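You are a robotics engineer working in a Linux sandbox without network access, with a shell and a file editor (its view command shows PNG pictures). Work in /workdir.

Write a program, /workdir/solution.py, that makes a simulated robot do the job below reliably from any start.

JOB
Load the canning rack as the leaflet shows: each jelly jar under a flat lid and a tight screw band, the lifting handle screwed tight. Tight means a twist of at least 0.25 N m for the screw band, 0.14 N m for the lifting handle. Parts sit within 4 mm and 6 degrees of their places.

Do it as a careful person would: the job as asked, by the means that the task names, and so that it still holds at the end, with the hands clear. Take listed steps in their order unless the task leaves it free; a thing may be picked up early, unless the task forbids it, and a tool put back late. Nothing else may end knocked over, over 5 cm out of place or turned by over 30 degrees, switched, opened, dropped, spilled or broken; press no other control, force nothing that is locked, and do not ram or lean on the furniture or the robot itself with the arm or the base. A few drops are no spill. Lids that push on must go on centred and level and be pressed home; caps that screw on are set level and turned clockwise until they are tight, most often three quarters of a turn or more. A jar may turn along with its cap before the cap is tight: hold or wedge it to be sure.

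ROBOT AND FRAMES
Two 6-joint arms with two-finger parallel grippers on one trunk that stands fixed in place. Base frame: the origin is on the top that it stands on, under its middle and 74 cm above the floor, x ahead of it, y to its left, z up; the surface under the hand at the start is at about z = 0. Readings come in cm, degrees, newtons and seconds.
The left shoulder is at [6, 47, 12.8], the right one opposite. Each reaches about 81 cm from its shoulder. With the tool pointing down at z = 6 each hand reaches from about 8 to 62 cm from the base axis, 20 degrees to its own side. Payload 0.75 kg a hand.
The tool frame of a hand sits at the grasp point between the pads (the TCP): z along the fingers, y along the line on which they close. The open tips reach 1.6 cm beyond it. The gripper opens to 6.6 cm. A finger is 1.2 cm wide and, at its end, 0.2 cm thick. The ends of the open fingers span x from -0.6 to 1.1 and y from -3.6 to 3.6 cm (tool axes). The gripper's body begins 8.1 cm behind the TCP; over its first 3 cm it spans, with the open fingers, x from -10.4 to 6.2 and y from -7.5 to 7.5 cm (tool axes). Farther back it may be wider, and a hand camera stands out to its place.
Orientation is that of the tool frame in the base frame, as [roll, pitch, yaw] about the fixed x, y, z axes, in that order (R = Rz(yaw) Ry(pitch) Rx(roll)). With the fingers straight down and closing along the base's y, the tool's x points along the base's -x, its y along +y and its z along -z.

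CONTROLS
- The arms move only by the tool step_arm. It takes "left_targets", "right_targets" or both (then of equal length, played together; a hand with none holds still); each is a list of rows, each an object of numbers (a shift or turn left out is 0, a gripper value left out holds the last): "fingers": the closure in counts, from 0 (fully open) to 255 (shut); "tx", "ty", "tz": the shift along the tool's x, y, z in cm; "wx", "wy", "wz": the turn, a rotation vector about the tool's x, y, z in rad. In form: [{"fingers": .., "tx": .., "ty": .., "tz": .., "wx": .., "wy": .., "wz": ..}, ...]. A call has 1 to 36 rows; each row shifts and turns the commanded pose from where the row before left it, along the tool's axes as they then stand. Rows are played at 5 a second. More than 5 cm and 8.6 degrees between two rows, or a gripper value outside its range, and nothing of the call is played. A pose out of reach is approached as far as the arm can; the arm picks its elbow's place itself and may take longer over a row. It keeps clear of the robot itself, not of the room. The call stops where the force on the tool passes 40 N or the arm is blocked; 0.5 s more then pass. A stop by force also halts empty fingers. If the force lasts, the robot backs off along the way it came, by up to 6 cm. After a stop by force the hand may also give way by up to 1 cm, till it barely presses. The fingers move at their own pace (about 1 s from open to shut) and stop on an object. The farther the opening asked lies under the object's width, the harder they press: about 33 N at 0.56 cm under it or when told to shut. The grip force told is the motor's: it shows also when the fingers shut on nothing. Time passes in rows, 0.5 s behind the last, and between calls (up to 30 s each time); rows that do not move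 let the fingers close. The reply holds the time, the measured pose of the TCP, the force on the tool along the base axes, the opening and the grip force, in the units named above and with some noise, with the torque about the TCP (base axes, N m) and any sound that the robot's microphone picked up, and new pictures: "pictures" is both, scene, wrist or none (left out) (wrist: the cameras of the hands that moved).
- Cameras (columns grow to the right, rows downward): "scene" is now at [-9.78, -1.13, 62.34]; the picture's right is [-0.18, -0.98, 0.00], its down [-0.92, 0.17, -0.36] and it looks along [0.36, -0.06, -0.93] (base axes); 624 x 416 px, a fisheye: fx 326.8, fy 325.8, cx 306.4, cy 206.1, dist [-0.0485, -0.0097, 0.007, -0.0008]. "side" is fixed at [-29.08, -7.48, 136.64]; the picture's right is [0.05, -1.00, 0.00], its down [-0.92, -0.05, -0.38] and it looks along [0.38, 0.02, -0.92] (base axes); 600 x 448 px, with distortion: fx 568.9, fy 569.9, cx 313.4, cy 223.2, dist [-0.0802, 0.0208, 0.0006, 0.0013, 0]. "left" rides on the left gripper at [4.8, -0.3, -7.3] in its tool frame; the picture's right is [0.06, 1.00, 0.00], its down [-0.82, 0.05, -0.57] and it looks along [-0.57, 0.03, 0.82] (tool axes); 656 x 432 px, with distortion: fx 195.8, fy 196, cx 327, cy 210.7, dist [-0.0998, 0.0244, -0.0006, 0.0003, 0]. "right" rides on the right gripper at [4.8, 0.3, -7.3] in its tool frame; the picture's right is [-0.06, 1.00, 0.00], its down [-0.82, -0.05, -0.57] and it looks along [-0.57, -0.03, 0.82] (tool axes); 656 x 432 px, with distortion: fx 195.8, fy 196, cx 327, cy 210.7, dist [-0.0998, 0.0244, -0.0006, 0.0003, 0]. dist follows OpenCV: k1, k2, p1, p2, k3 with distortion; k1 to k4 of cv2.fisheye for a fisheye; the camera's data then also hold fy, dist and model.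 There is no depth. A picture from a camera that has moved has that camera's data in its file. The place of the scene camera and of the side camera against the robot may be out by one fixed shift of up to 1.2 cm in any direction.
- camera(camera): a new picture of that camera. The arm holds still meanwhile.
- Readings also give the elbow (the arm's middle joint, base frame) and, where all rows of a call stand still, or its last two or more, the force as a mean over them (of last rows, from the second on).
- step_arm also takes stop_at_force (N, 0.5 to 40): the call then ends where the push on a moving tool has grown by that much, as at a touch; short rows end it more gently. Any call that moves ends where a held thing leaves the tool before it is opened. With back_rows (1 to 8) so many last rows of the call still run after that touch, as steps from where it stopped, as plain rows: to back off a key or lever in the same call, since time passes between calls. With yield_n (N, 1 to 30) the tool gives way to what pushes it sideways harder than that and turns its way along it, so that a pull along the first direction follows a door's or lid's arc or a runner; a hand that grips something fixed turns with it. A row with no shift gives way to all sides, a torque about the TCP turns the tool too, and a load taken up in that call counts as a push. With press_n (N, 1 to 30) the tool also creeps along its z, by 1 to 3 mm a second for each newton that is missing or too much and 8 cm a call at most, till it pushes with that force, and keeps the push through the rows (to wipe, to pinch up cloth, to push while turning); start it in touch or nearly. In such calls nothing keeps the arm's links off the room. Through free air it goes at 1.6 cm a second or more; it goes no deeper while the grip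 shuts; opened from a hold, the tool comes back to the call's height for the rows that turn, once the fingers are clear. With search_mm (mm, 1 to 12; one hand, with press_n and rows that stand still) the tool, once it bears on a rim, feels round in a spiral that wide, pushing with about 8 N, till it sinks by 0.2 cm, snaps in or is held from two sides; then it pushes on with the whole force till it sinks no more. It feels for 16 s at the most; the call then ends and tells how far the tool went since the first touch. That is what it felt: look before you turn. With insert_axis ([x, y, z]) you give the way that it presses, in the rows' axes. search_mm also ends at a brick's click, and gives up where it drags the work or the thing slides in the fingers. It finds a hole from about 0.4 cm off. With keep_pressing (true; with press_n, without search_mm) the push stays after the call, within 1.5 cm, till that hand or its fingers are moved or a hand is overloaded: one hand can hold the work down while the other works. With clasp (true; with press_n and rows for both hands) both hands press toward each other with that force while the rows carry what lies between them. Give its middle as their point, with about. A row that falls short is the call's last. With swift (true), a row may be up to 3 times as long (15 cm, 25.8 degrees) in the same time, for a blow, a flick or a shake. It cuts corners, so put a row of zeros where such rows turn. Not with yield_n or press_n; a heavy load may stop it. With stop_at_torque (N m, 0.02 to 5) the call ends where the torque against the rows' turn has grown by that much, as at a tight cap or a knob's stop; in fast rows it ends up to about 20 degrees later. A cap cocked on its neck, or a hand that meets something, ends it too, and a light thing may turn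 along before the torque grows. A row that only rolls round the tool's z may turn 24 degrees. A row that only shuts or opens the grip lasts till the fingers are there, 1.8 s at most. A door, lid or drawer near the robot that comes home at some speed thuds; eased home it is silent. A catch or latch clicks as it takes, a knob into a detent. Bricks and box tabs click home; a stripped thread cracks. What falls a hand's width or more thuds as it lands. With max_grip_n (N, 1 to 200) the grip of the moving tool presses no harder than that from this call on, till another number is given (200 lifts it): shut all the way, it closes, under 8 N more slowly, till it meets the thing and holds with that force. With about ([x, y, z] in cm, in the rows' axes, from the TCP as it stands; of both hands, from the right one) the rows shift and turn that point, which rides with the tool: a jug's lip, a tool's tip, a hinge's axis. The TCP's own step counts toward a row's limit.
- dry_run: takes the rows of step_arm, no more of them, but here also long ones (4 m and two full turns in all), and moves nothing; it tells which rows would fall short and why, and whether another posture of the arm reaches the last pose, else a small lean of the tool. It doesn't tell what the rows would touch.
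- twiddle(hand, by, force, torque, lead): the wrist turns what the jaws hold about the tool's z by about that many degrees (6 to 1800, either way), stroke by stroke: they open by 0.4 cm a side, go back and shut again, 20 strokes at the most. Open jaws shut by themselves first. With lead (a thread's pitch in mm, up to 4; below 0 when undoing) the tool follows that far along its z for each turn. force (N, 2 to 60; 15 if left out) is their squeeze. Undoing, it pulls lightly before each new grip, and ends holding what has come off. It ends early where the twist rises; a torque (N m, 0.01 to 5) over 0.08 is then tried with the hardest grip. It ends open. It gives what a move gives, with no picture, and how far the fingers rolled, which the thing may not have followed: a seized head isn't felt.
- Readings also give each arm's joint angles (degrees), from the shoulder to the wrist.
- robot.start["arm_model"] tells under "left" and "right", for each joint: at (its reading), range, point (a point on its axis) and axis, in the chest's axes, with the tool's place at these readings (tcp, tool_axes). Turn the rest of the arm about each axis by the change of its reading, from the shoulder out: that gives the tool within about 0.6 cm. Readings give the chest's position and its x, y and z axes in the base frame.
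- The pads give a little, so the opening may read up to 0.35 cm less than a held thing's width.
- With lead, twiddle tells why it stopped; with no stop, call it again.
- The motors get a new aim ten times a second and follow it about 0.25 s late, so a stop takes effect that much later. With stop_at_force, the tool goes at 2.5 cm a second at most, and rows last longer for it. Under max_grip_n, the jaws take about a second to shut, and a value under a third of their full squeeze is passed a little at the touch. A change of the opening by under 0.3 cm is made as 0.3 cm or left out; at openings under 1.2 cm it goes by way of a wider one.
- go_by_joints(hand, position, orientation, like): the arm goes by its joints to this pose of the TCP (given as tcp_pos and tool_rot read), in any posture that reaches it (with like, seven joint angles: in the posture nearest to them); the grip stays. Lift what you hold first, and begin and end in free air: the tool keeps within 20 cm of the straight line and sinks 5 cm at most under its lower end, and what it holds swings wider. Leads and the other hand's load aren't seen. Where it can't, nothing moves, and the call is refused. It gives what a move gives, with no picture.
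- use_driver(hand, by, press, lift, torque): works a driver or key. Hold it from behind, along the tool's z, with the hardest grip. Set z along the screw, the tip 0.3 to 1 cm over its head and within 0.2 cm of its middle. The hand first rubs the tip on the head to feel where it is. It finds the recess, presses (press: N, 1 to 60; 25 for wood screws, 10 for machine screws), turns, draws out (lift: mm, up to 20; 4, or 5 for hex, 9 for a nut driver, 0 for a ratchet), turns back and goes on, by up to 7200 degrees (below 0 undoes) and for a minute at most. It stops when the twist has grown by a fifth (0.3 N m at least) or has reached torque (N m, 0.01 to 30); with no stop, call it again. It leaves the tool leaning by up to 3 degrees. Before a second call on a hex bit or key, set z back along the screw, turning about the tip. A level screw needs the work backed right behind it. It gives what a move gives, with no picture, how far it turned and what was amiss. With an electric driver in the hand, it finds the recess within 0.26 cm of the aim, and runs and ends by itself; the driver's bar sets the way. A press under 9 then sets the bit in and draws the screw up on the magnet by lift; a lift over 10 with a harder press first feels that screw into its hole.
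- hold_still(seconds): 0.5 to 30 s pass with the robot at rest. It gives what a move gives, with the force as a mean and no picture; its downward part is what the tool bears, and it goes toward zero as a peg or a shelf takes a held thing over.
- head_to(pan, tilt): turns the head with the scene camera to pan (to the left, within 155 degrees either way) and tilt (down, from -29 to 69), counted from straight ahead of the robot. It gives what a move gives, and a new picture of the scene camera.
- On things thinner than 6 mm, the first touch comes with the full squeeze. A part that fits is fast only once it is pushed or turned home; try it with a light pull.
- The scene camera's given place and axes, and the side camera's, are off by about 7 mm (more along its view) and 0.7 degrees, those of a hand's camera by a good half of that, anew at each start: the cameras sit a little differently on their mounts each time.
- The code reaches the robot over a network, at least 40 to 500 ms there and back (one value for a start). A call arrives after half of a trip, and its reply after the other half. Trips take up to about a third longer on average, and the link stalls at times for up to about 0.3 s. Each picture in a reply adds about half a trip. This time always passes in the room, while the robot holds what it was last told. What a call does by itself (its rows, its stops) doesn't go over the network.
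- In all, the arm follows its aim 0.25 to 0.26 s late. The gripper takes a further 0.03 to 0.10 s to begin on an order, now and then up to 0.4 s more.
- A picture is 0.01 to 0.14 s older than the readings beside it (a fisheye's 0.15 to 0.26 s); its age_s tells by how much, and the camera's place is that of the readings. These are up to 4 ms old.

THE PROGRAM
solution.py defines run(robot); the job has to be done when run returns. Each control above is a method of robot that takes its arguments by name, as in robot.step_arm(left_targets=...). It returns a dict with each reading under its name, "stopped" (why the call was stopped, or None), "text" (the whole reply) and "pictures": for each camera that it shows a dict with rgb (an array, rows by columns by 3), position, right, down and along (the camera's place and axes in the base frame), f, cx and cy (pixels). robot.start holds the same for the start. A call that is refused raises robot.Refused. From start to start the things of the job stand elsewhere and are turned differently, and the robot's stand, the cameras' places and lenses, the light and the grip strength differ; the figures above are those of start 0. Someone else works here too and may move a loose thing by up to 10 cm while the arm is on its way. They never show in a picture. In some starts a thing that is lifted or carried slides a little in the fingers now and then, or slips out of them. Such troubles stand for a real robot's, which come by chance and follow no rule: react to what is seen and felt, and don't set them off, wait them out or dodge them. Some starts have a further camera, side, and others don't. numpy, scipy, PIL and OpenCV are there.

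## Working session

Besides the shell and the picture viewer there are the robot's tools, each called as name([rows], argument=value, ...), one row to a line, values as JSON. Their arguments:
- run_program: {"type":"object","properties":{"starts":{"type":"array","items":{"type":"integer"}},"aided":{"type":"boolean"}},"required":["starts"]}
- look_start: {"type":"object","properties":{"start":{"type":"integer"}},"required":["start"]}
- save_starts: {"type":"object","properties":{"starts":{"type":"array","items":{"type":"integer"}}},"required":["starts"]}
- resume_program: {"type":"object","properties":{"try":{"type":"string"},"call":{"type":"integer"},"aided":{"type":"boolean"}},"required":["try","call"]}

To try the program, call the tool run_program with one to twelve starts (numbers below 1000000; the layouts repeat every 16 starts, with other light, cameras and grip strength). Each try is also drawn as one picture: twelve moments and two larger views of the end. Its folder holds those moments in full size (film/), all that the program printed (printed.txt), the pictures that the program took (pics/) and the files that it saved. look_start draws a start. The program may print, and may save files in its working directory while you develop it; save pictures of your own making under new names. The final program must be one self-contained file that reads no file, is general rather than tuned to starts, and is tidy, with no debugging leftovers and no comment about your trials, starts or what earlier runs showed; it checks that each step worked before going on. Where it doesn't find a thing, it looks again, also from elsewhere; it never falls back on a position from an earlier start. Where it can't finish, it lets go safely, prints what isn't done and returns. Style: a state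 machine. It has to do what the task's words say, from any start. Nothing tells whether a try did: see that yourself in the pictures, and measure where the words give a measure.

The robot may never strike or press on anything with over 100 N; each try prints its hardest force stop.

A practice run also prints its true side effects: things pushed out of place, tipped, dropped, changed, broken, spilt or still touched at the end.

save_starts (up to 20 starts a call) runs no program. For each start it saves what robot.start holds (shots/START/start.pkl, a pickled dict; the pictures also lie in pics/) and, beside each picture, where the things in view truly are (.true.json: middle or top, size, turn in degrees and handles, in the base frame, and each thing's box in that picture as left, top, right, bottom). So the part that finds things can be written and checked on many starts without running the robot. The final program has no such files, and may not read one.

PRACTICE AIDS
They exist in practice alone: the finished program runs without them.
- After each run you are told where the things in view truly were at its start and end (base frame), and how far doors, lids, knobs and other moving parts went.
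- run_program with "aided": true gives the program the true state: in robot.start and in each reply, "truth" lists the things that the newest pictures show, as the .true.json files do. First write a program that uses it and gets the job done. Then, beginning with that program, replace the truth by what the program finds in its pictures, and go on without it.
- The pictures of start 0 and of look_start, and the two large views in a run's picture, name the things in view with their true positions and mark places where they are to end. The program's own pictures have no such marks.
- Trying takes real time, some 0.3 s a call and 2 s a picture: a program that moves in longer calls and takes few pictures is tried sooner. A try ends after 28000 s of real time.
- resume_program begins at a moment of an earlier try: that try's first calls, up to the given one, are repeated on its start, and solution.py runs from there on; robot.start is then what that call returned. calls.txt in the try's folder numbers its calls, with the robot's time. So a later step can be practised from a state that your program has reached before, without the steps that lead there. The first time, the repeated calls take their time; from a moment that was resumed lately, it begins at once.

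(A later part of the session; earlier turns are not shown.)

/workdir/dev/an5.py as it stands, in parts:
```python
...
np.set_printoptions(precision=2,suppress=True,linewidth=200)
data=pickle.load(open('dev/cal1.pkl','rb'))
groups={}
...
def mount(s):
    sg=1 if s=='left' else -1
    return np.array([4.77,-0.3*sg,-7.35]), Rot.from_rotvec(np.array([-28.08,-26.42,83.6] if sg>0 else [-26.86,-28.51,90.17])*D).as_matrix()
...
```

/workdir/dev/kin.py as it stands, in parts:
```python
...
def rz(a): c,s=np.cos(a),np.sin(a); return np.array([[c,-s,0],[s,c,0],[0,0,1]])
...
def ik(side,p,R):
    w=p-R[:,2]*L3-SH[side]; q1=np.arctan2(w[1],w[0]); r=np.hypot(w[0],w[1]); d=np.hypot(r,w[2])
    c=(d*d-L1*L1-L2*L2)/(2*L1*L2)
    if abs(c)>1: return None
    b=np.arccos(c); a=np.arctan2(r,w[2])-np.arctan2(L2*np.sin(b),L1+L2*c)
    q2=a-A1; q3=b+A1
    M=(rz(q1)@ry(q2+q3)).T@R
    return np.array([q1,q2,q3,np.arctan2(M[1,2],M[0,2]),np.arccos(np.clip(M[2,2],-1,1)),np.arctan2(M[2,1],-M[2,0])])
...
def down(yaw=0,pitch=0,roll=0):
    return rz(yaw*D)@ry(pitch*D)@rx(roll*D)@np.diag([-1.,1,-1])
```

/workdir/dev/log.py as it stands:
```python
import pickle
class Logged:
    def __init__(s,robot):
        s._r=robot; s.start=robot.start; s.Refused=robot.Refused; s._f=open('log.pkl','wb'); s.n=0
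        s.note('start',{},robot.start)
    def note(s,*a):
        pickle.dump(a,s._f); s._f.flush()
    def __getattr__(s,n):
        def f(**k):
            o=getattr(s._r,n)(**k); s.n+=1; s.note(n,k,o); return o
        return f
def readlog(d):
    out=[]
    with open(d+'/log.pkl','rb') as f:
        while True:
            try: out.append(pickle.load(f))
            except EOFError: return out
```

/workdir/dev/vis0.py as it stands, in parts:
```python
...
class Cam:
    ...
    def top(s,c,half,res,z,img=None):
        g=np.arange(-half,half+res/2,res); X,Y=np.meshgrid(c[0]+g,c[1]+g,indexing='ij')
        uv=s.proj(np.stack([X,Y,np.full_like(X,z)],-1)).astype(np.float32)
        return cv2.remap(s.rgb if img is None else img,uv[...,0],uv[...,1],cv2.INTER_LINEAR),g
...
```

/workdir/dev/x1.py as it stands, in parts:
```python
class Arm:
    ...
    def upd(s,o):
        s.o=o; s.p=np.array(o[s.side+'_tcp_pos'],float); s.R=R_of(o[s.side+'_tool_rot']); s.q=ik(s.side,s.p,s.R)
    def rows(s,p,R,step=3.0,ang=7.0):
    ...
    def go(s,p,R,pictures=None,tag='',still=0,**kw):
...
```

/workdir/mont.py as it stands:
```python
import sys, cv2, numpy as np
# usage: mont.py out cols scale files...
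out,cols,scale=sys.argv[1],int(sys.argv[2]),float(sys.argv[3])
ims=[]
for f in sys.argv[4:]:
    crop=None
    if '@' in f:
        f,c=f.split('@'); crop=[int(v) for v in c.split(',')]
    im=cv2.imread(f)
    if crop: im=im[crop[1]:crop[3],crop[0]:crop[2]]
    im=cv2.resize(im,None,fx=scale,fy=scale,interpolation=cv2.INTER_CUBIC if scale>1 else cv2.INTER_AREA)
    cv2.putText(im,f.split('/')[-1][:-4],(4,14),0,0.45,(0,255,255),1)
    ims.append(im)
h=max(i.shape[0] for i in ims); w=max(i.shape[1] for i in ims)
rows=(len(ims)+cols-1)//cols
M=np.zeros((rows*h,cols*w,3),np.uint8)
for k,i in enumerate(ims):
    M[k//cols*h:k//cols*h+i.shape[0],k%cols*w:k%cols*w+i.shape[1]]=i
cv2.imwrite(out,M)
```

```bash
cd /workdir; python3 - <<'E'
s=open('dev/x1.py').read()
open('dev/armx.py','w').write(s[:s.index('def run')])
E
cat > dev/x2.py <<'E'
np.set_printoptions(precision=2,suppress=True,linewidth=200)
def run(robot):
    robot=Logged(robot)
    A={s:Arm(robot,s) for s in ('left','right')}
    a=A['right']; s='right'
    def show(tag,o):
        a.upd(o); print(tag,o['time'],a.p,(a.q-ik(s,a.cp,a.cR))/D,o[s+'_force'],o.get(s+'_mean force'),o[s+'_moment'],o['stopped'])
    A['left'].go([30,40,22],down(0))
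    show('go',a.go([10,-15,8],down(0)))
    for i in range(6): show('zero',robot.step_arm(right_targets=[dict(tx=0)]))
    for i in range(5): show('hold',robot.hold_still(seconds=0.5))
    for i in range(3):
        o=robot.camera(camera='right'); print(o['pictures']['right']['position'],o['pictures']['right']['along'],list(o))
    for i in range(4): show('otherarm',robot.step_arm(left_targets=[dict(tx=0.1)]))
    for i in range(6): show('tiny',a.go(a.cp+[0,0,0.001],a.cR))
    for i in range(8): show('q6',a.go(a.cp,a.cR@rz(2*D)))
    # slow versus quick approach
    for i in range(3):
        show('up',a.go([10,-15,12],down(0))); show('down',a.go([10,-15,8],down(0)))
    for i in range(3):
        for z in (12,8):
            o=robot.step_arm(right_targets=a.rows([10,-15,z],down(0),step=0.4)); show('slow%d'%z,o)
    robot.step_arm(right_targets=[dict(fingers=255)]*3)
    for z in np.arange(4,-2.6,-0.5):
        show('z%.1f'%z,a.go([10,-15,z],down(0),still=2))
    show('up',a.go([10,-15,6],down(0)))
    o=robot.step_arm(right_targets=a.rows([10,-15,-2],down(0),step=0.4),stop_at_force=12); show('stop',o); print(o['text'][:400])
    p0=a.p.copy()
    o=robot.step_arm(right_targets=[dict(tz=-2)]*2); show('back4',o); print(a.p-p0)
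    o=robot.step_arm(right_targets=[dict(tz=1)]*3); show('fwd3',o)
    o=robot.step_arm(right_targets=[dict(tz=0)]*15,press_n=10); show('press10',o); print(o['text'][:400]); p0=a.p.copy()
    show('hold',robot.hold_still(seconds=0.5))
    o=robot.step_arm(right_targets=[dict(tz=0)]*15,press_n=25,keep_pressing=True); show('press25',o); print(o['text'][:400]); p0=a.p.copy()
    show('hold',robot.hold_still(seconds=0.5))
    o=robot.step_arm(right_targets=[dict(tz=-2)]*3); show('back6',o); print(a.p-p0)
E
cat dev/kin.py dev/log.py dev/armx.py dev/x2.py > solution.py
```

```text
(no output)
```

run_program(starts=[14])

```text
start 14: the program ran to its end; ended at 89 s after 70 calls; force stops 3, the hardest at 55 N; side effects: none; picture: runs/005_start14/film.png
truly, at the start (base frame, cm): canning rack middle [30.3, 0.5, 1.7], turned -88.0 degrees; homemade jelly jar middle [33.2, 16.7, 3.3], turned 7.0 degrees; flat lid middle [41.1, -15.1, 1.7], turned -83.0 degrees; homemade jelly jar middle [25.2, 41.9, 3.3], turned 30.0 degrees; flat lid middle [42.0, -23.0, 1.7], turned -83.0 degrees; homemade jelly jar middle [39.0, 31.9, 3.3], turned 69.0 degrees; flat lid middle [43.0, -30.9, 1.7], turned -83.0 degrees; homemade jelly jar middle [24.9, 27.1, 3.3], turned -144.0 degrees; flat lid middle [43.9, -38.9, 1.7], turned -83.0 degrees; screw band middle [15.3, 2.5, 0.7], turned 95.0 degrees; screw band middle [28.0, -50.4, 0.7], turned -178.0 degrees; screw band middle [19.5, -46.1, 0.7], turned 178.0 degrees; screw band middle [22.4, -19.8, 0.7], turned -92.0 degrees; lifting handle middle [3.1, 19.9, 1.5], turned -42.0 degrees; lid board middle [42.5, -27.0, 0.7], turned -83.0 degrees; leaflet middle [61.5, 3.6, 13.3], turned -95.0 degrees
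truly, at the end (base frame, cm): canning rack middle [30.3, 0.5, 1.7], turned -88.0 degrees; homemade jelly jar middle [33.2, 16.7, 3.3], turned 7.0 degrees; flat lid middle [41.1, -15.1, 1.7], turned -83.0 degrees; homemade jelly jar middle [25.2, 41.9, 3.3], turned 30.0 degrees; flat lid middle [42.0, -23.0, 1.7], turned -83.0 degrees; homemade jelly jar middle [39.0, 31.9, 3.3], turned 69.0 degrees; flat lid middle [43.0, -30.9, 1.7], turned -83.0 degrees; homemade jelly jar middle [24.9, 27.1, 3.3], turned -144.0 degrees; flat lid middle [43.9, -38.9, 1.7], turned -83.0 degrees; screw band middle [15.3, 2.5, 0.7], turned 95.0 degrees; screw band middle [28.0, -50.4, 0.7], turned -178.0 degrees; screw band middle [19.5, -46.1, 0.7], turned 178.0 degrees; screw band middle [22.4, -19.8, 0.7], turned -92.0 degrees; lifting handle middle [3.1, 19.9, 1.5], turned -42.0 degrees; lid board middle [42.5, -27.0, 0.7], turned -83.0 degrees
 0.3  -3.28 -1.39 -1.05  3.86  0.9 ] [0.4, -1.5, -6.7] None [0.3, -0.06, -0.01] None
stop 78.2 [ 10.22 -14.34   1.88] [ 0.24 -5.97 -1.37 -1.11  4.74  0.98] [0.7, 2.1, 4.5] None [-0.34, 0.09, -0.03] None
time: 78.2
left_tcp_pos: [29.6, 40.0, 21.9]
left_tool_rot: [-179.4, -0.2, -180.0]
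left_force: [-1.2, -0.4, -1.2]
left_moment: [-0.03, -0.1, -0.02]
left_opening: 6.6
left_gripper_force: 0.1
left_joint angles: [16.0, -21.3, 0.0, 113.3, 0.6, 88.1, 16.0]
left_elbow: [0.88, 48.51, 42.89]
right_tcp_pos: [10.22, -14.34, 1.88]
right_tool_rot: [177.5, 1.1, 180.0]
right_force: [0.7, 2.1, 4.5]
right_moment: 
back4 79.2 [ 10.13 -15.17   4.58] [ 0.24 -9.72 -2.92 -1.03 11.94  0.86] [0.6, -1.3, -7.3] None [0.33, -0.01, 0.03] None
[-0.09 -0.83  2.7 ]
fwd3 80.4 [ 10.22 -14.4    2.93] [ 0.23 -7.46 -1.92 -1.07  6.78  0.91] [0.6, 2.3, 4.8] None [-0.3, 0.09, 0.03] None
press10 84.0 [ 10.2  -14.37   1.41] [ 0.26 -5.43 -0.94 -1.11  3.66  1.01] [1.3, 0.9, 7.4] [0.03, -0.54, 13.81] [0.08, 0.03, -0.04] None
time: 84.0
left_tcp_pos: [29.6, 40.0, 21.9]
left_tool_rot: [-179.5, -0.2, -180.0]
left_force: [-1.6, 0.5, -0.7]
left_mean force: [-1.17, 0.3, -0.36]
left_moment: [-0.08, -0.09, 0.0]
left_opening: 6.6
left_gripper_force: 0.1
left_joint angles: [16.1, -21.3, 0.0, 113.3, 0.6, 88.1, 16.0]
left_elbow: [0.88, 48.51, 42.89]
right_tcp_pos: [10.2, -14.37, 1.41]
right_tool_rot: [177.4, 1.1, -180.0]
right_fo
hold 85.1 [ 10.2  -14.37   1.41] [ 0.26 -5.43 -0.94 -1.11  3.66  1.01] [0.9, 1.4, 7.6] [0.68, 0.95, 7.1] [0.03, 0.05, 0.0] None
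press25 86.4 [ 10.2  -14.37   1.41] [ 0.31 -5.53 -0.78 -1.23  3.39  1.14] [-0.2, 2.1, 3.4] [-0.95, -4.19, 20.91] [0.07, 0.02, -0.02] stopped in row 4 (right hand): the force on the tool passed its limit at 51 N (the readings are from after the stop); the commanded pose is now the measured one
time: 86.4
left_tcp_pos: [29.6, 40.0, 21.9]
left_tool_rot: [-179.5, -0.2, -180.0]
left_force: [-1.5, 0.8, 0.7]
left_mean force: [-0.92, 0.18, -0.26]
left_moment: [-0.05, -0.02, -0.03]
left_opening: 6.6
left_gripper_force: 0.1
left_joint angles: [16.1, -21.3, 0.0, 113.3, 0.6, 88.1, 16.0]
left_elbow: [0.88, 48.51, 42.89]
right_tcp_pos: [10.2, -14.37, 1.41]
right_tool_rot: [177.2, 1.2, -180.0]
right_
hold 87.6 [ 10.2  -14.38   1.42] [ 0.31 -5.56 -0.76 -1.23  3.41  1.14] [-0.5, 1.2, 1.4] [-0.03, 0.67, 1.88] [-0.01, 0.08, -0.06] None
back6 88.8 [ 10.09 -14.99   6.53] [  0.4  -12.3   -4.11  -1.08  14.6    0.98] [0.3, -0.4, -6.8] None [0.3, -0.05, -0.01] None
[-0.11 -0.62  5.12]
```

```bash
cd /workdir; cat $(ls -d runs/*_start14 | tail -1)/printed.txt | grep -v "^left\|^right_\|^chest\|^head"
```

```text
go 5.5 [ 10.3  -14.85   8.4 ] [-0.1  -0.35 -0.44 -0.74  0.31  0.46] [1.9, 1.3, 5.1] None [-0.33, 0.11, -0.02] None
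zero 6.5 [ 10.25 -14.87   8.3 ] [ 0.17 -0.32 -0.25 -1.08  0.06  0.6 ] [1.5, 2.3, 5.1] [1.37, 2.76, 4.95] [-0.32, 0.09, -0.02] None
zero 7.3 [ 10.24 -14.88   8.29] [ 0.19 -0.33 -0.22 -1.08  0.03  0.61] [0.9, 2.2, 4.7] [1.11, 2.15, 4.59] [-0.28, 0.1, 0.02] None
zero 8.1 [ 10.24 -14.9    8.27] [ 0.18 -0.35 -0.16 -1.08 -0.01  0.61] [0.9, 3.0, 4.2] [0.93, 1.59, 4.34] [-0.28, 0.08, -0.03] None
zero 8.9 [ 10.23 -14.91   8.25] [ 0.2  -0.35 -0.11 -1.09 -0.06  0.63] [1.0, 2.7, 3.9] [0.77, 1.6, 4.39] [-0.27, 0.08, -0.01] None
zero 9.8 [ 10.25 -14.93   8.24] [ 0.17 -0.31 -0.14 -1.1   0.03  0.6 ] [0.9, 0.7, 3.4] [0.87, 1.11, 3.75] [-0.23, 0.12, -0.01] None
zero 10.6 [ 10.25 -14.94   8.22] [ 0.16 -0.31 -0.1  -1.1  -0.01  0.6 ] [0.3, 0.3, 4.0] [0.92, 1.11, 3.87] [-0.24, 0.12, 0.01] None
hold 11.7 [ 10.24 -14.95   8.2 ] [ 0.18 -0.31 -0.05 -1.1  -0.06  0.62] [0.6, 0.6, 3.7] [0.86, 0.5, 3.56] [-0.25, 0.06, 0.01] None
hold 12.8 [ 10.24 -14.97   8.19] [ 0.18 -0.33 -0.   -1.1  -0.08  0.61] [0.5, -0.3, 2.5] [0.75, 0.21, 2.82] [-0.23, 0.11, -0.02] None
hold 13.9 [ 10.23 -14.97   8.17] [ 0.2  -0.25 -0.05 -1.11 -0.01  0.64] [0.6, 0.2, 3.6] [0.54, -0.06, 3.03] [-0.2, 0.1, 0.02] None
hold 15.0 [ 10.23 -14.97   8.16] [ 0.2  -0.25 -0.04 -1.11 -0.03  0.65] [0.4, -0.2, 2.4] [0.67, -0.17, 2.87] [-0.17, 0.11, 0.0] None
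hold 16.1 [ 10.22 -14.98   8.14] [ 0.22 -0.24  0.   -1.11 -0.07  0.66] [-0.6, -0.2, 3.5] [0.57, -0.06, 2.65] [-0.17, 0.06, 0.03] None
[  5.39 -14.79  15.41] [ 0.59 -0.03 -0.81] ['stopped', 'text', 'taken', 'pictures']
[  5.39 -14.79  15.41] [ 0.59 -0.03 -0.81] ['stopped', 'text', 'taken', 'pictures']
[  5.39 -14.8   15.4 ] [ 0.59 -0.03 -0.81] ['stopped', 'text', 'taken', 'pictures']
otherarm 17.4 [ 10.22 -14.99   8.13] [ 0.21 -0.25  0.03 -1.11 -0.1   0.66] [0.1, -1.0, 2.7] None [-0.18, 0.07, 0.0] None
otherarm 18.2 [ 10.22 -14.99   8.12] [ 0.21 -0.24  0.04 -1.11 -0.12  0.66] [1.0, -1.4, 1.9] None [-0.17, 0.04, 0.02] None
otherarm 19.1 [ 10.22 -15.     8.12] [ 0.21 -0.26  0.06 -1.11 -0.12  0.66] [-0.5, -0.2, 2.6] None [-0.14, 0.09, -0.05] None
otherarm 19.9 [ 10.2  -15.01   8.11] [ 0.24 -0.27  0.1  -1.11 -0.15  0.59] [0.2, -0.6, 2.0] None [-0.13, 0.04, 0.01] None
tiny 20.7 [ 10.2  -15.01   8.1 ] [ 0.24 -0.26  0.11 -1.11 -0.17  0.59] [1.1, -0.8, 1.4] [0.29, -0.6, 1.58] [-0.1, 0.03, -0.03] None
tiny 21.5 [ 10.2  -15.02   8.1 ] [ 0.25 -0.22  0.06 -1.13 -0.06  0.6 ] [1.4, -1.1, 1.6] [0.27, -0.79, 2.19] [-0.13, 0.05, 0.01] None
tiny 22.3 [ 10.2  -15.02   8.09] [ 0.25 -0.21  0.07 -1.13 -0.08  0.6 ] [0.7, -1.7, 2.0] [0.43, -0.73, 1.98] [-0.11, 0.07, 0.01] None
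tiny 23.1 [ 10.2  -15.02   8.08] [ 0.25 -0.2   0.08 -1.13 -0.1   0.6 ] [-0.5, -0.9, 1.2] [0.2, -0.6, 1.6] [-0.1, 0.05, -0.02] None
tiny 23.9 [ 10.2  -15.02   8.08] [ 0.25 -0.2   0.08 -1.13 -0.11  0.6 ] [0.0, -1.1, 1.2] [0.29, -0.92, 1.38] [-0.11, 0.06, 0.0] None
tiny 24.8 [ 10.2  -15.02   8.07] [ 0.25 -0.19  0.1  -1.13 -0.13  0.61] [1.5, -0.8, 1.9] [0.16, -1.05, 1.55] [-0.05, 0.03, 0.01] None
q6 25.7 [ 10.18 -15.02   8.07] [ 0.1  -0.22  0.13 -0.78 -0.18 -0.02] [-1.0, -1.9, -0.1] None [0.11, -0.08, 0.05] None
q6 26.5 [ 10.18 -15.02   8.07] [ 0.1  -0.2   0.11 -0.79 -0.15  0.09] [0.1, -3.0, -0.8] None [0.17, 0.02, 0.01] None
q6 27.3 [ 10.17 -15.04   8.07] [ 0.06 -0.22  0.13 -0.69 -0.12  0.3 ] [0.5, -4.5, -2.1] None [0.35, -0.01, 0.0] None
q6 28.1 [ 10.15 -15.03   8.07] [ 0.17 -0.19  0.1  -0.81 -0.09  0.66] [0.9, 3.6, 2.1] None [-0.34, 0.12, -0.01] None
q6 28.9 [ 10.15 -15.05   8.07] [ 0.1  -0.22  0.13 -0.7  -0.08  0.05] [-0.9, -4.0, -2.0] None [0.34, -0.01, -0.01] None
q6 29.8 [ 10.15 -15.04   8.06] [ 0.11 -0.18  0.1  -0.71 -0.07  0.36] [0.4, 2.5, 2.8] None [-0.34, 0.09, 0.0] None
q6 30.6 [ 10.15 -15.04   8.06] [ 0.11 -0.16  0.09 -0.71 -0.05  0.26] [-0.3, 3.8, 2.1] None [-0.3, 0.07, -0.03] None
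q6 31.4 [ 10.15 -15.05   8.06] [ 0.11 -0.17  0.09 -0.72 -0.03  0.26] [-1.3, -4.0, -1.6] None [0.32, 0.01, 0.0] None
up 32.7 [ 10.08 -15.28  11.18] [ 0.25  0.83  0.74 -0.79 -0.44  1.06] [0.7, -0.8, -7.6] None [0.31, 0.06, -0.07] None
down 33.7 [ 10.13 -14.9    8.56] [ 0.24 -0.75 -0.3  -0.83  0.36  0.94] [0.4, 2.4, 4.7] None [-0.3, 0.12, -0.08] None
up 34.7 [ 10.09 -15.32  11.11] [ 0.3   0.87  0.84 -0.91 -0.5   0.96] [0.2, -0.9, -6.6] None [0.35, -0.01, -0.05] None
down 35.7 [ 10.16 -14.84   8.54] [ 0.2  -0.62 -0.41 -0.83  0.34  0.8 ] [0.8, 2.4, 5.9] None [-0.27, 0.08, -0.04] None
up 36.7 [ 10.09 -15.26  11.16] [ 0.31  0.94  0.66 -0.91 -0.38  0.87] [-0.3, -1.2, -6.4] None [0.29, 0.02, -0.07] None
down 37.7 [ 10.16 -14.85   8.49] [ 0.2  -0.59 -0.34 -0.83  0.24  0.8 ] [0.4, 1.8, 5.2] None [-0.3, 0.11, -0.03] None
slow12 40.4 [ 10.07 -15.27  11.11] [ 0.34  0.95  0.74 -0.91 -0.48  0.9 ] [0.7, -0.3, -7.0] None [0.36, 0.02, -0.05] None
slow8 43.0 [ 10.15 -14.89   8.46] [ 0.27 -0.64 -0.21 -0.94  0.15  0.82] [0.5, 1.3, 5.8] None [-0.31, 0.1, 0.02] None
slow12 45.6 [ 10.1  -15.21  11.14] [ 0.3   1.04  0.58 -0.91 -0.41  0.77] [0.9, -1.1, -7.1] None [0.34, -0.01, 0.01] None
slow8 48.2 [ 10.15 -14.82   8.49] [ 0.28 -0.55 -0.39 -0.94  0.24  0.84] [0.6, 2.1, 6.0] None [-0.34, 0.07, -0.04] None
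slow12 50.8 [ 10.08 -15.29  11.11] [ 0.32  0.92  0.78 -0.91 -0.49  0.78] [-0.8, -0.5, -7.0] None [0.37, -0.04, -0.04] None
slow8 53.6 [ 10.13 -14.84   8.44] [ 0.31 -0.54 -0.29 -0.95  0.13  0.87] [0.3, 2.5, 5.4] None [-0.35, 0.1, -0.04] None
z4.0 57.1 [ 10.16 -14.9    4.43] [ 0.18 -0.77  0.01 -0.89 -0.03  0.71] [1.1, 2.4, 6.3] [0.52, 2.24, 5.25] [-0.35, 0.08, 0.01] None
z3.5 58.3 [ 10.17 -14.79   3.98] [ 0.18 -0.67 -0.25 -0.9   0.12  0.74] [0.3, 2.6, 5.7] [0.46, 2.33, 5.37] [-0.34, 0.07, 0.0] None
z3.0 59.5 [ 10.16 -14.76   3.45] [ 0.22 -0.54 -0.35 -0.93  0.2   0.8 ] [-0.2, 2.0, 5.7] [0.02, 2.38, 5.13] [-0.38, 0.09, -0.07] None
z2.5 60.7 [ 10.16 -14.83   2.89] [ 0.19 -0.64 -0.07 -0.93 -0.08  0.79] [-0.8, 3.1, 6.4] [-0.42, 2.79, 5.37] [-0.34, 0.12, -0.05] None
z2.0 61.9 [ 10.16 -14.75   2.37] [ 0.21 -0.5  -0.21 -0.95 -0.07  0.83] [0.8, 2.2, 5.9] [0.14, 2.41, 5.33] [-0.32, 0.09, -0.01] None
z1.5 63.1 [ 10.14 -14.75   1.92] [ 0.25 -0.58 -0.23 -0.96  0.02  0.88] [-0.7, 1.8, 5.0] [-0.5, 2.12, 5.71] [-0.3, 0.1, -0.03] None
z1.0 64.3 [ 10.19 -14.7    1.39] [ 0.17 -0.47 -0.32 -0.97  0.    0.83] [-0.6, 2.9, 7.8] [-0.55, 2.6, 6.34] [-0.37, 0.02, 0.05] None
z0.5 65.6 [ 10.19 -14.71   1.39] [ 0.21 -1.3  -0.4  -1.08  0.71  0.95] [-1.7, -0.2, 23.8] [-1.4, -0.5, 23.25] [-0.66, 0.04, 0.01] None
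z0.0 66.8 [ 10.19 -14.71   1.39] [ 0.2  -2.12 -0.51 -1.05  1.43  0.91] [-2.5, -6.6, 38.8] [-2.12, -6.19, 37.67] [-0.87, 0.03, -0.06] None
stopped in row 2 (right hand): the force on the tool passed its limit at 55 N (the readings are from after the stop); the commanded pose is now the measured one
z-0.5 67.7 [ 10.19 -14.76   1.4 ] [ 0.19 -2.95 -0.64 -1.05  2.39  0.9 ] [0.3, 2.3, 0.7] None [-0.33, 0.02, 0.01] stopped in row 2 (right hand): the force on the tool passed its limit at 55 N (the readings are from after the stop); the commanded pose is now the measured one
z-1.0 68.9 [ 10.23 -14.62   1.41] [ 0.18 -3.7  -0.87 -1.13  2.96  0.94] [-0.6, -0.8, 13.9] [-0.73, -1.08, 12.72] [-0.5, 0.04, -0.03] None
z-1.5 70.1 [ 10.23 -14.63   1.4 ] [ 0.17 -4.51 -0.97 -1.12  3.78  0.92] [-1.7, -6.4, 28.1] [-1.49, -6.65, 28.0] [-0.83, 0.02, -0.02] None
stopped in row 3 (right hand): the force on the tool passed its limit at 50 N (the readings are from after the stop); the commanded pose is now the measured one
z-2.0 71.1 [ 10.22 -14.63   1.41] [ 0.17 -5.4  -1.   -1.09  4.5   0.91] [0.8, 1.7, 2.8] [-2.19, -9.82, 39.52] [0.12, 0.05, -0.03] stopped in row 3 (right hand): the force on the tool passed its limit at 50 N (the readings are from after the stop); the commanded pose is now the measured one
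z-2.5 72.3 [ 10.23 -14.63   1.41] [ 0.15 -6.19 -1.18 -1.09  5.46  0.89] [0.2, -0.3, 16.2] [-0.27, -0.55, 16.19] [-0.59, 0.04, -0.04] None
up 73.6 [ 10.13 -15.18   8.46] [ 0.3  -3.28 -1.39 -1.05  3.86  0.9 ] [0.4, -1.5, -6.7] None [0.3, -0.06, -0.01] None
stop 78.2 [ 10.22 -14.34   1.88] [ 0.24 -5.97 -1.37 -1.11  4.74  0.98] [0.7, 2.1, 4.5] None [-0.34, 0.09, -0.03] None
time: 78.2
back4 79.2 [ 10.13 -15.17   4.58] [ 0.24 -9.72 -2.92 -1.03 11.94  0.86] [0.6, -1.3, -7.3] None [0.33, -0.01, 0.03] None
[-0.09 -0.83  2.7 ]
fwd3 80.4 [ 10.22 -14.4    2.93] [ 0.23 -7.46 -1.92 -1.07  6.78  0.91] [0.6, 2.3, 4.8] None [-0.3, 0.09, 0.03] None
press10 84.0 [ 10.2  -14.37   1.41] [ 0.26 -5.43 -0.94 -1.11  3.66  1.01] [1.3, 0.9, 7.4] [0.03, -0.54, 13.81] [0.08, 0.03, -0.04] None
time: 84.0
hold 85.1 [ 10.2  -14.37   1.41] [ 0.26 -5.43 -0.94 -1.11  3.66  1.01] [0.9, 1.4, 7.6] [0.68, 0.95, 7.1] [0.03, 0.05, 0.0] None
press25 86.4 [ 10.2  -14.37   1.41] [ 0.31 -5.53 -0.78 -1.23  3.39  1.14] [-0.2, 2.1, 3.4] [-0.95, -4.19, 20.91] [0.07, 0.02, -0.02] stopped in row 4 (right hand): the force on the tool passed its limit at 51 N (the readings are from after the stop); the commanded pose is now the measured one
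time: 86.4
hold 87.6 [ 10.2  -14.38   1.42] [ 0.31 -5.56 -0.76 -1.23  3.41  1.14] [-0.5, 1.2, 1.4] [-0.03, 0.67, 1.88] [-0.01, 0.08, -0.06] None
back6 88.8 [ 10.09 -14.99   6.53] [  0.4  -12.3   -4.11  -1.08  14.6    0.98] [0.3, -0.4, -6.8] None [0.3, -0.05, -0.01] None
[-0.11 -0.62  5.12]
```

```bash
cd /workdir
cat > dev/an6.py <<'E'
import sys,pickle; sys.path.insert(0,'dev')
from vis0 import *
data=[d for d in pickle.load(open('dev/cal1.pkl','rb')) if len(d['m'])>90]
S=1.21/1.2
def stack(c,half,res,z):
    ims=[]
    for d in data:
        cam=Cam(d['o']['pictures'][d['side']]); cam.p=(d['p']-[0,0,.3])*S+[0,0,.3]; cam.R=d['R']
        im,g=cam.top(c,half,res,z); im=im.astype(np.float32); 
        ims.append(im)
    return np.median(ims,0)
out=[]
for z in (0.3,2.4,2.6,2.8,3.0,3.2):
    im=stack([5,5],5.5,0.025,z).astype(np.uint8).copy(); cv2.putText(im,str(z),(5,20),0,.7,(255,0,0),2); out.append(im)
o2=[]
for z in (1.2,1.5,1.8,2.1,3.1,3.4):
    im=stack([0,0],2.2,0.01,z).astype(np.uint8).copy(); cv2.putText(im,str(z),(5,20),0,.7,(255,0,0),2); o2.append(im)
cv2.imwrite('pics/a.png',np.vstack([np.hstack(out[:3]),np.hstack(out[3:]),np.hstack(o2[:3]),np.hstack(o2[3:])])[:,:,::-1])
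im=stack([0,0],11,0.02,0.3); g=im[...,1]-im[...,2]
for name,l in (('x',g[:,545:556].mean(1)),('y',g[545:556].mean(0))):
    d=np.gradient(ndi.gaussian_filter1d(l,2)); print(name,-11+0.02*np.argmin(d[:100]),-11+0.02*(1000+np.argmax(d[1000:])))
E
python3 dev/an6.py
```

```text
bash:  1516 Killed                     python3 dev/an6.py
```

View /workdir/pics/a.png

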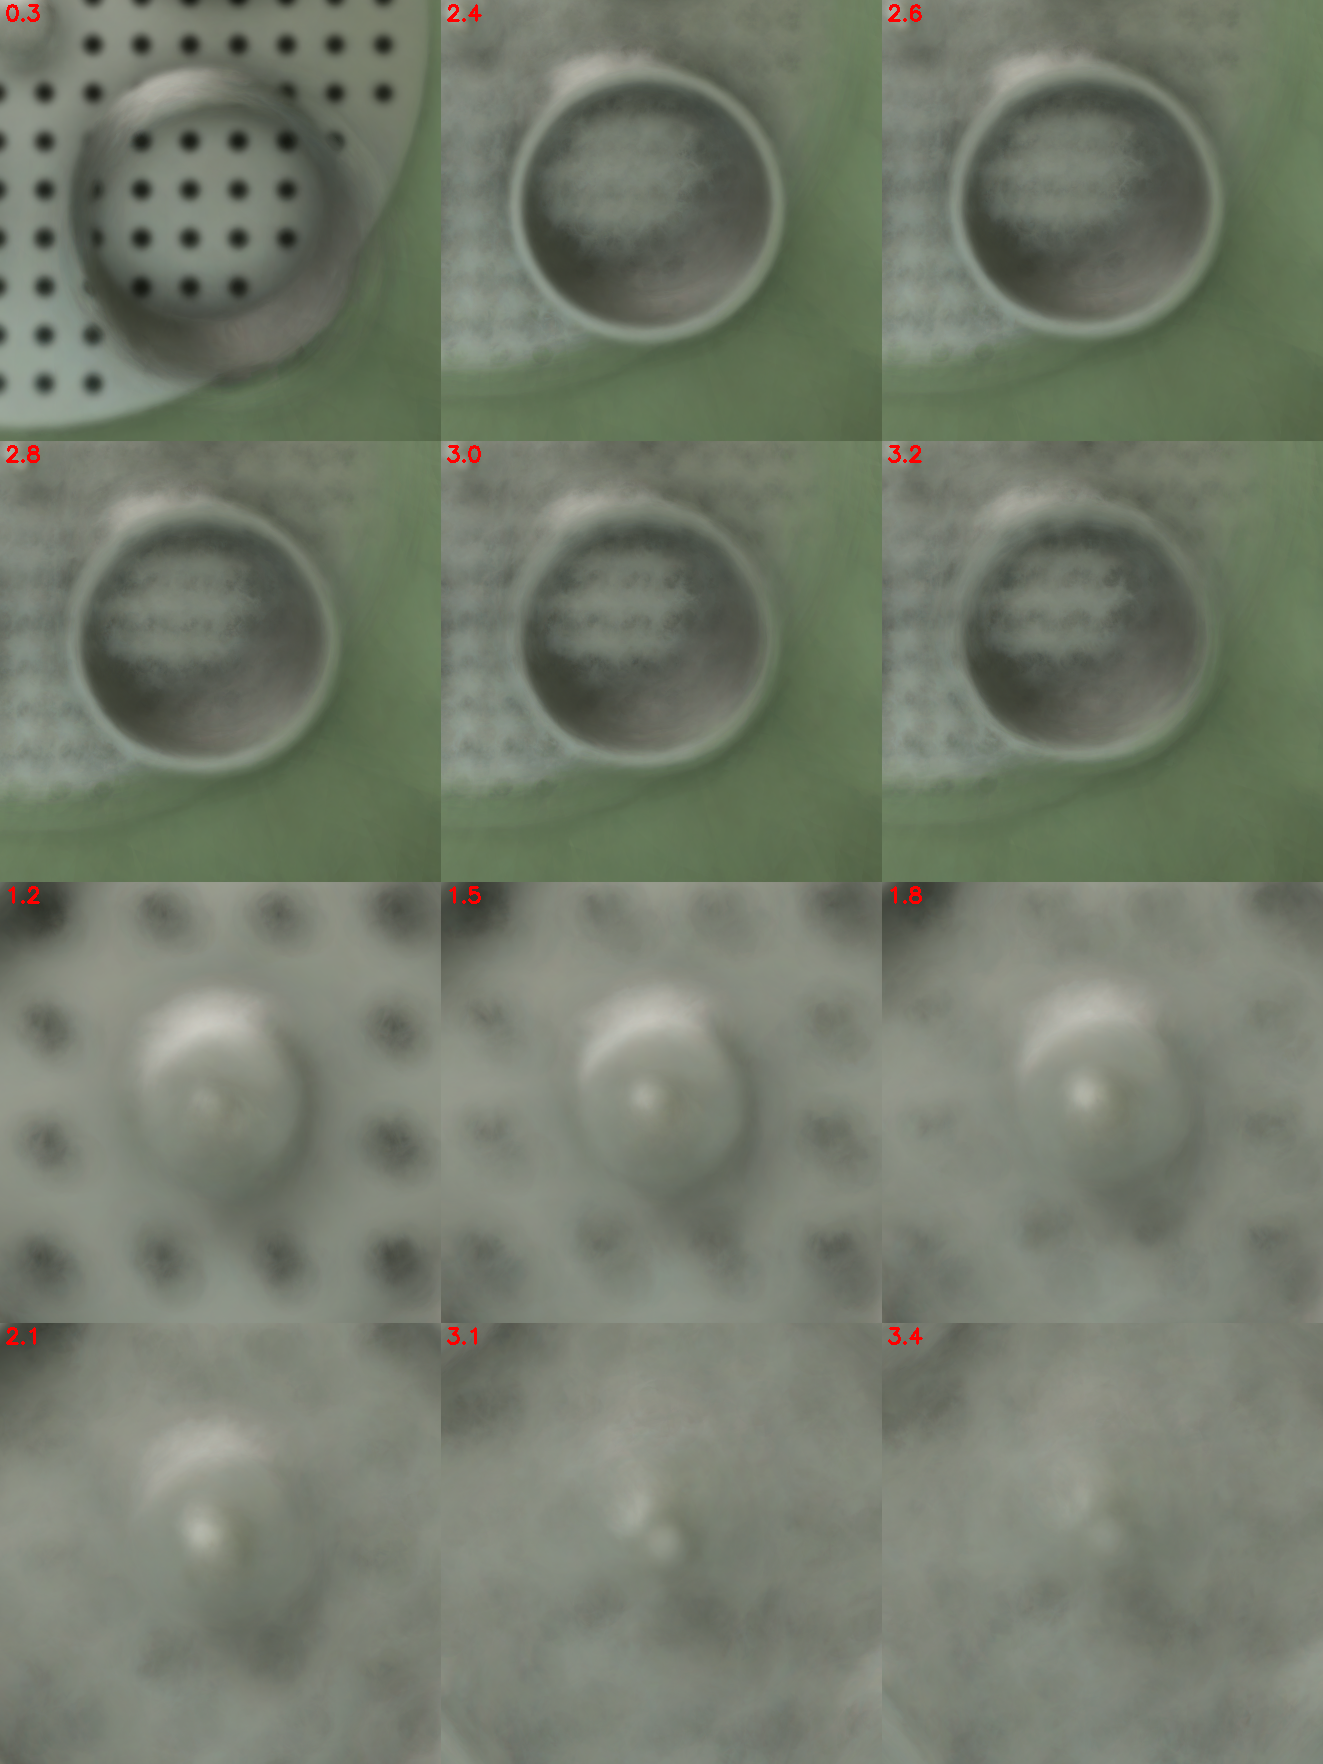

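```bash
cd /workdir
ls runs/004_start7/pics | tail -14; P=runs/004_start7/pics; F=$(ls $P/*_right.png | tail -5); python3 mont.py pics/b.png 2 1 $F $(ls $P/*_left.png | tail -1); python3 mont.py pics/c.png 1 6 $(ls $P/*_right.png | tail -1)@220,150,430,240 $(ls runs/004_start14/pics/*_right.png | tail -1)@220,150,430,240
```

```text
187_right.json
187_right.png
188_right.json
188_right.png
192_right.json
192_right.png
193_right.json
193_right.png
194_right.json
194_right.png
195_right.json
195_right.png
196_right.json
196_right.png
```

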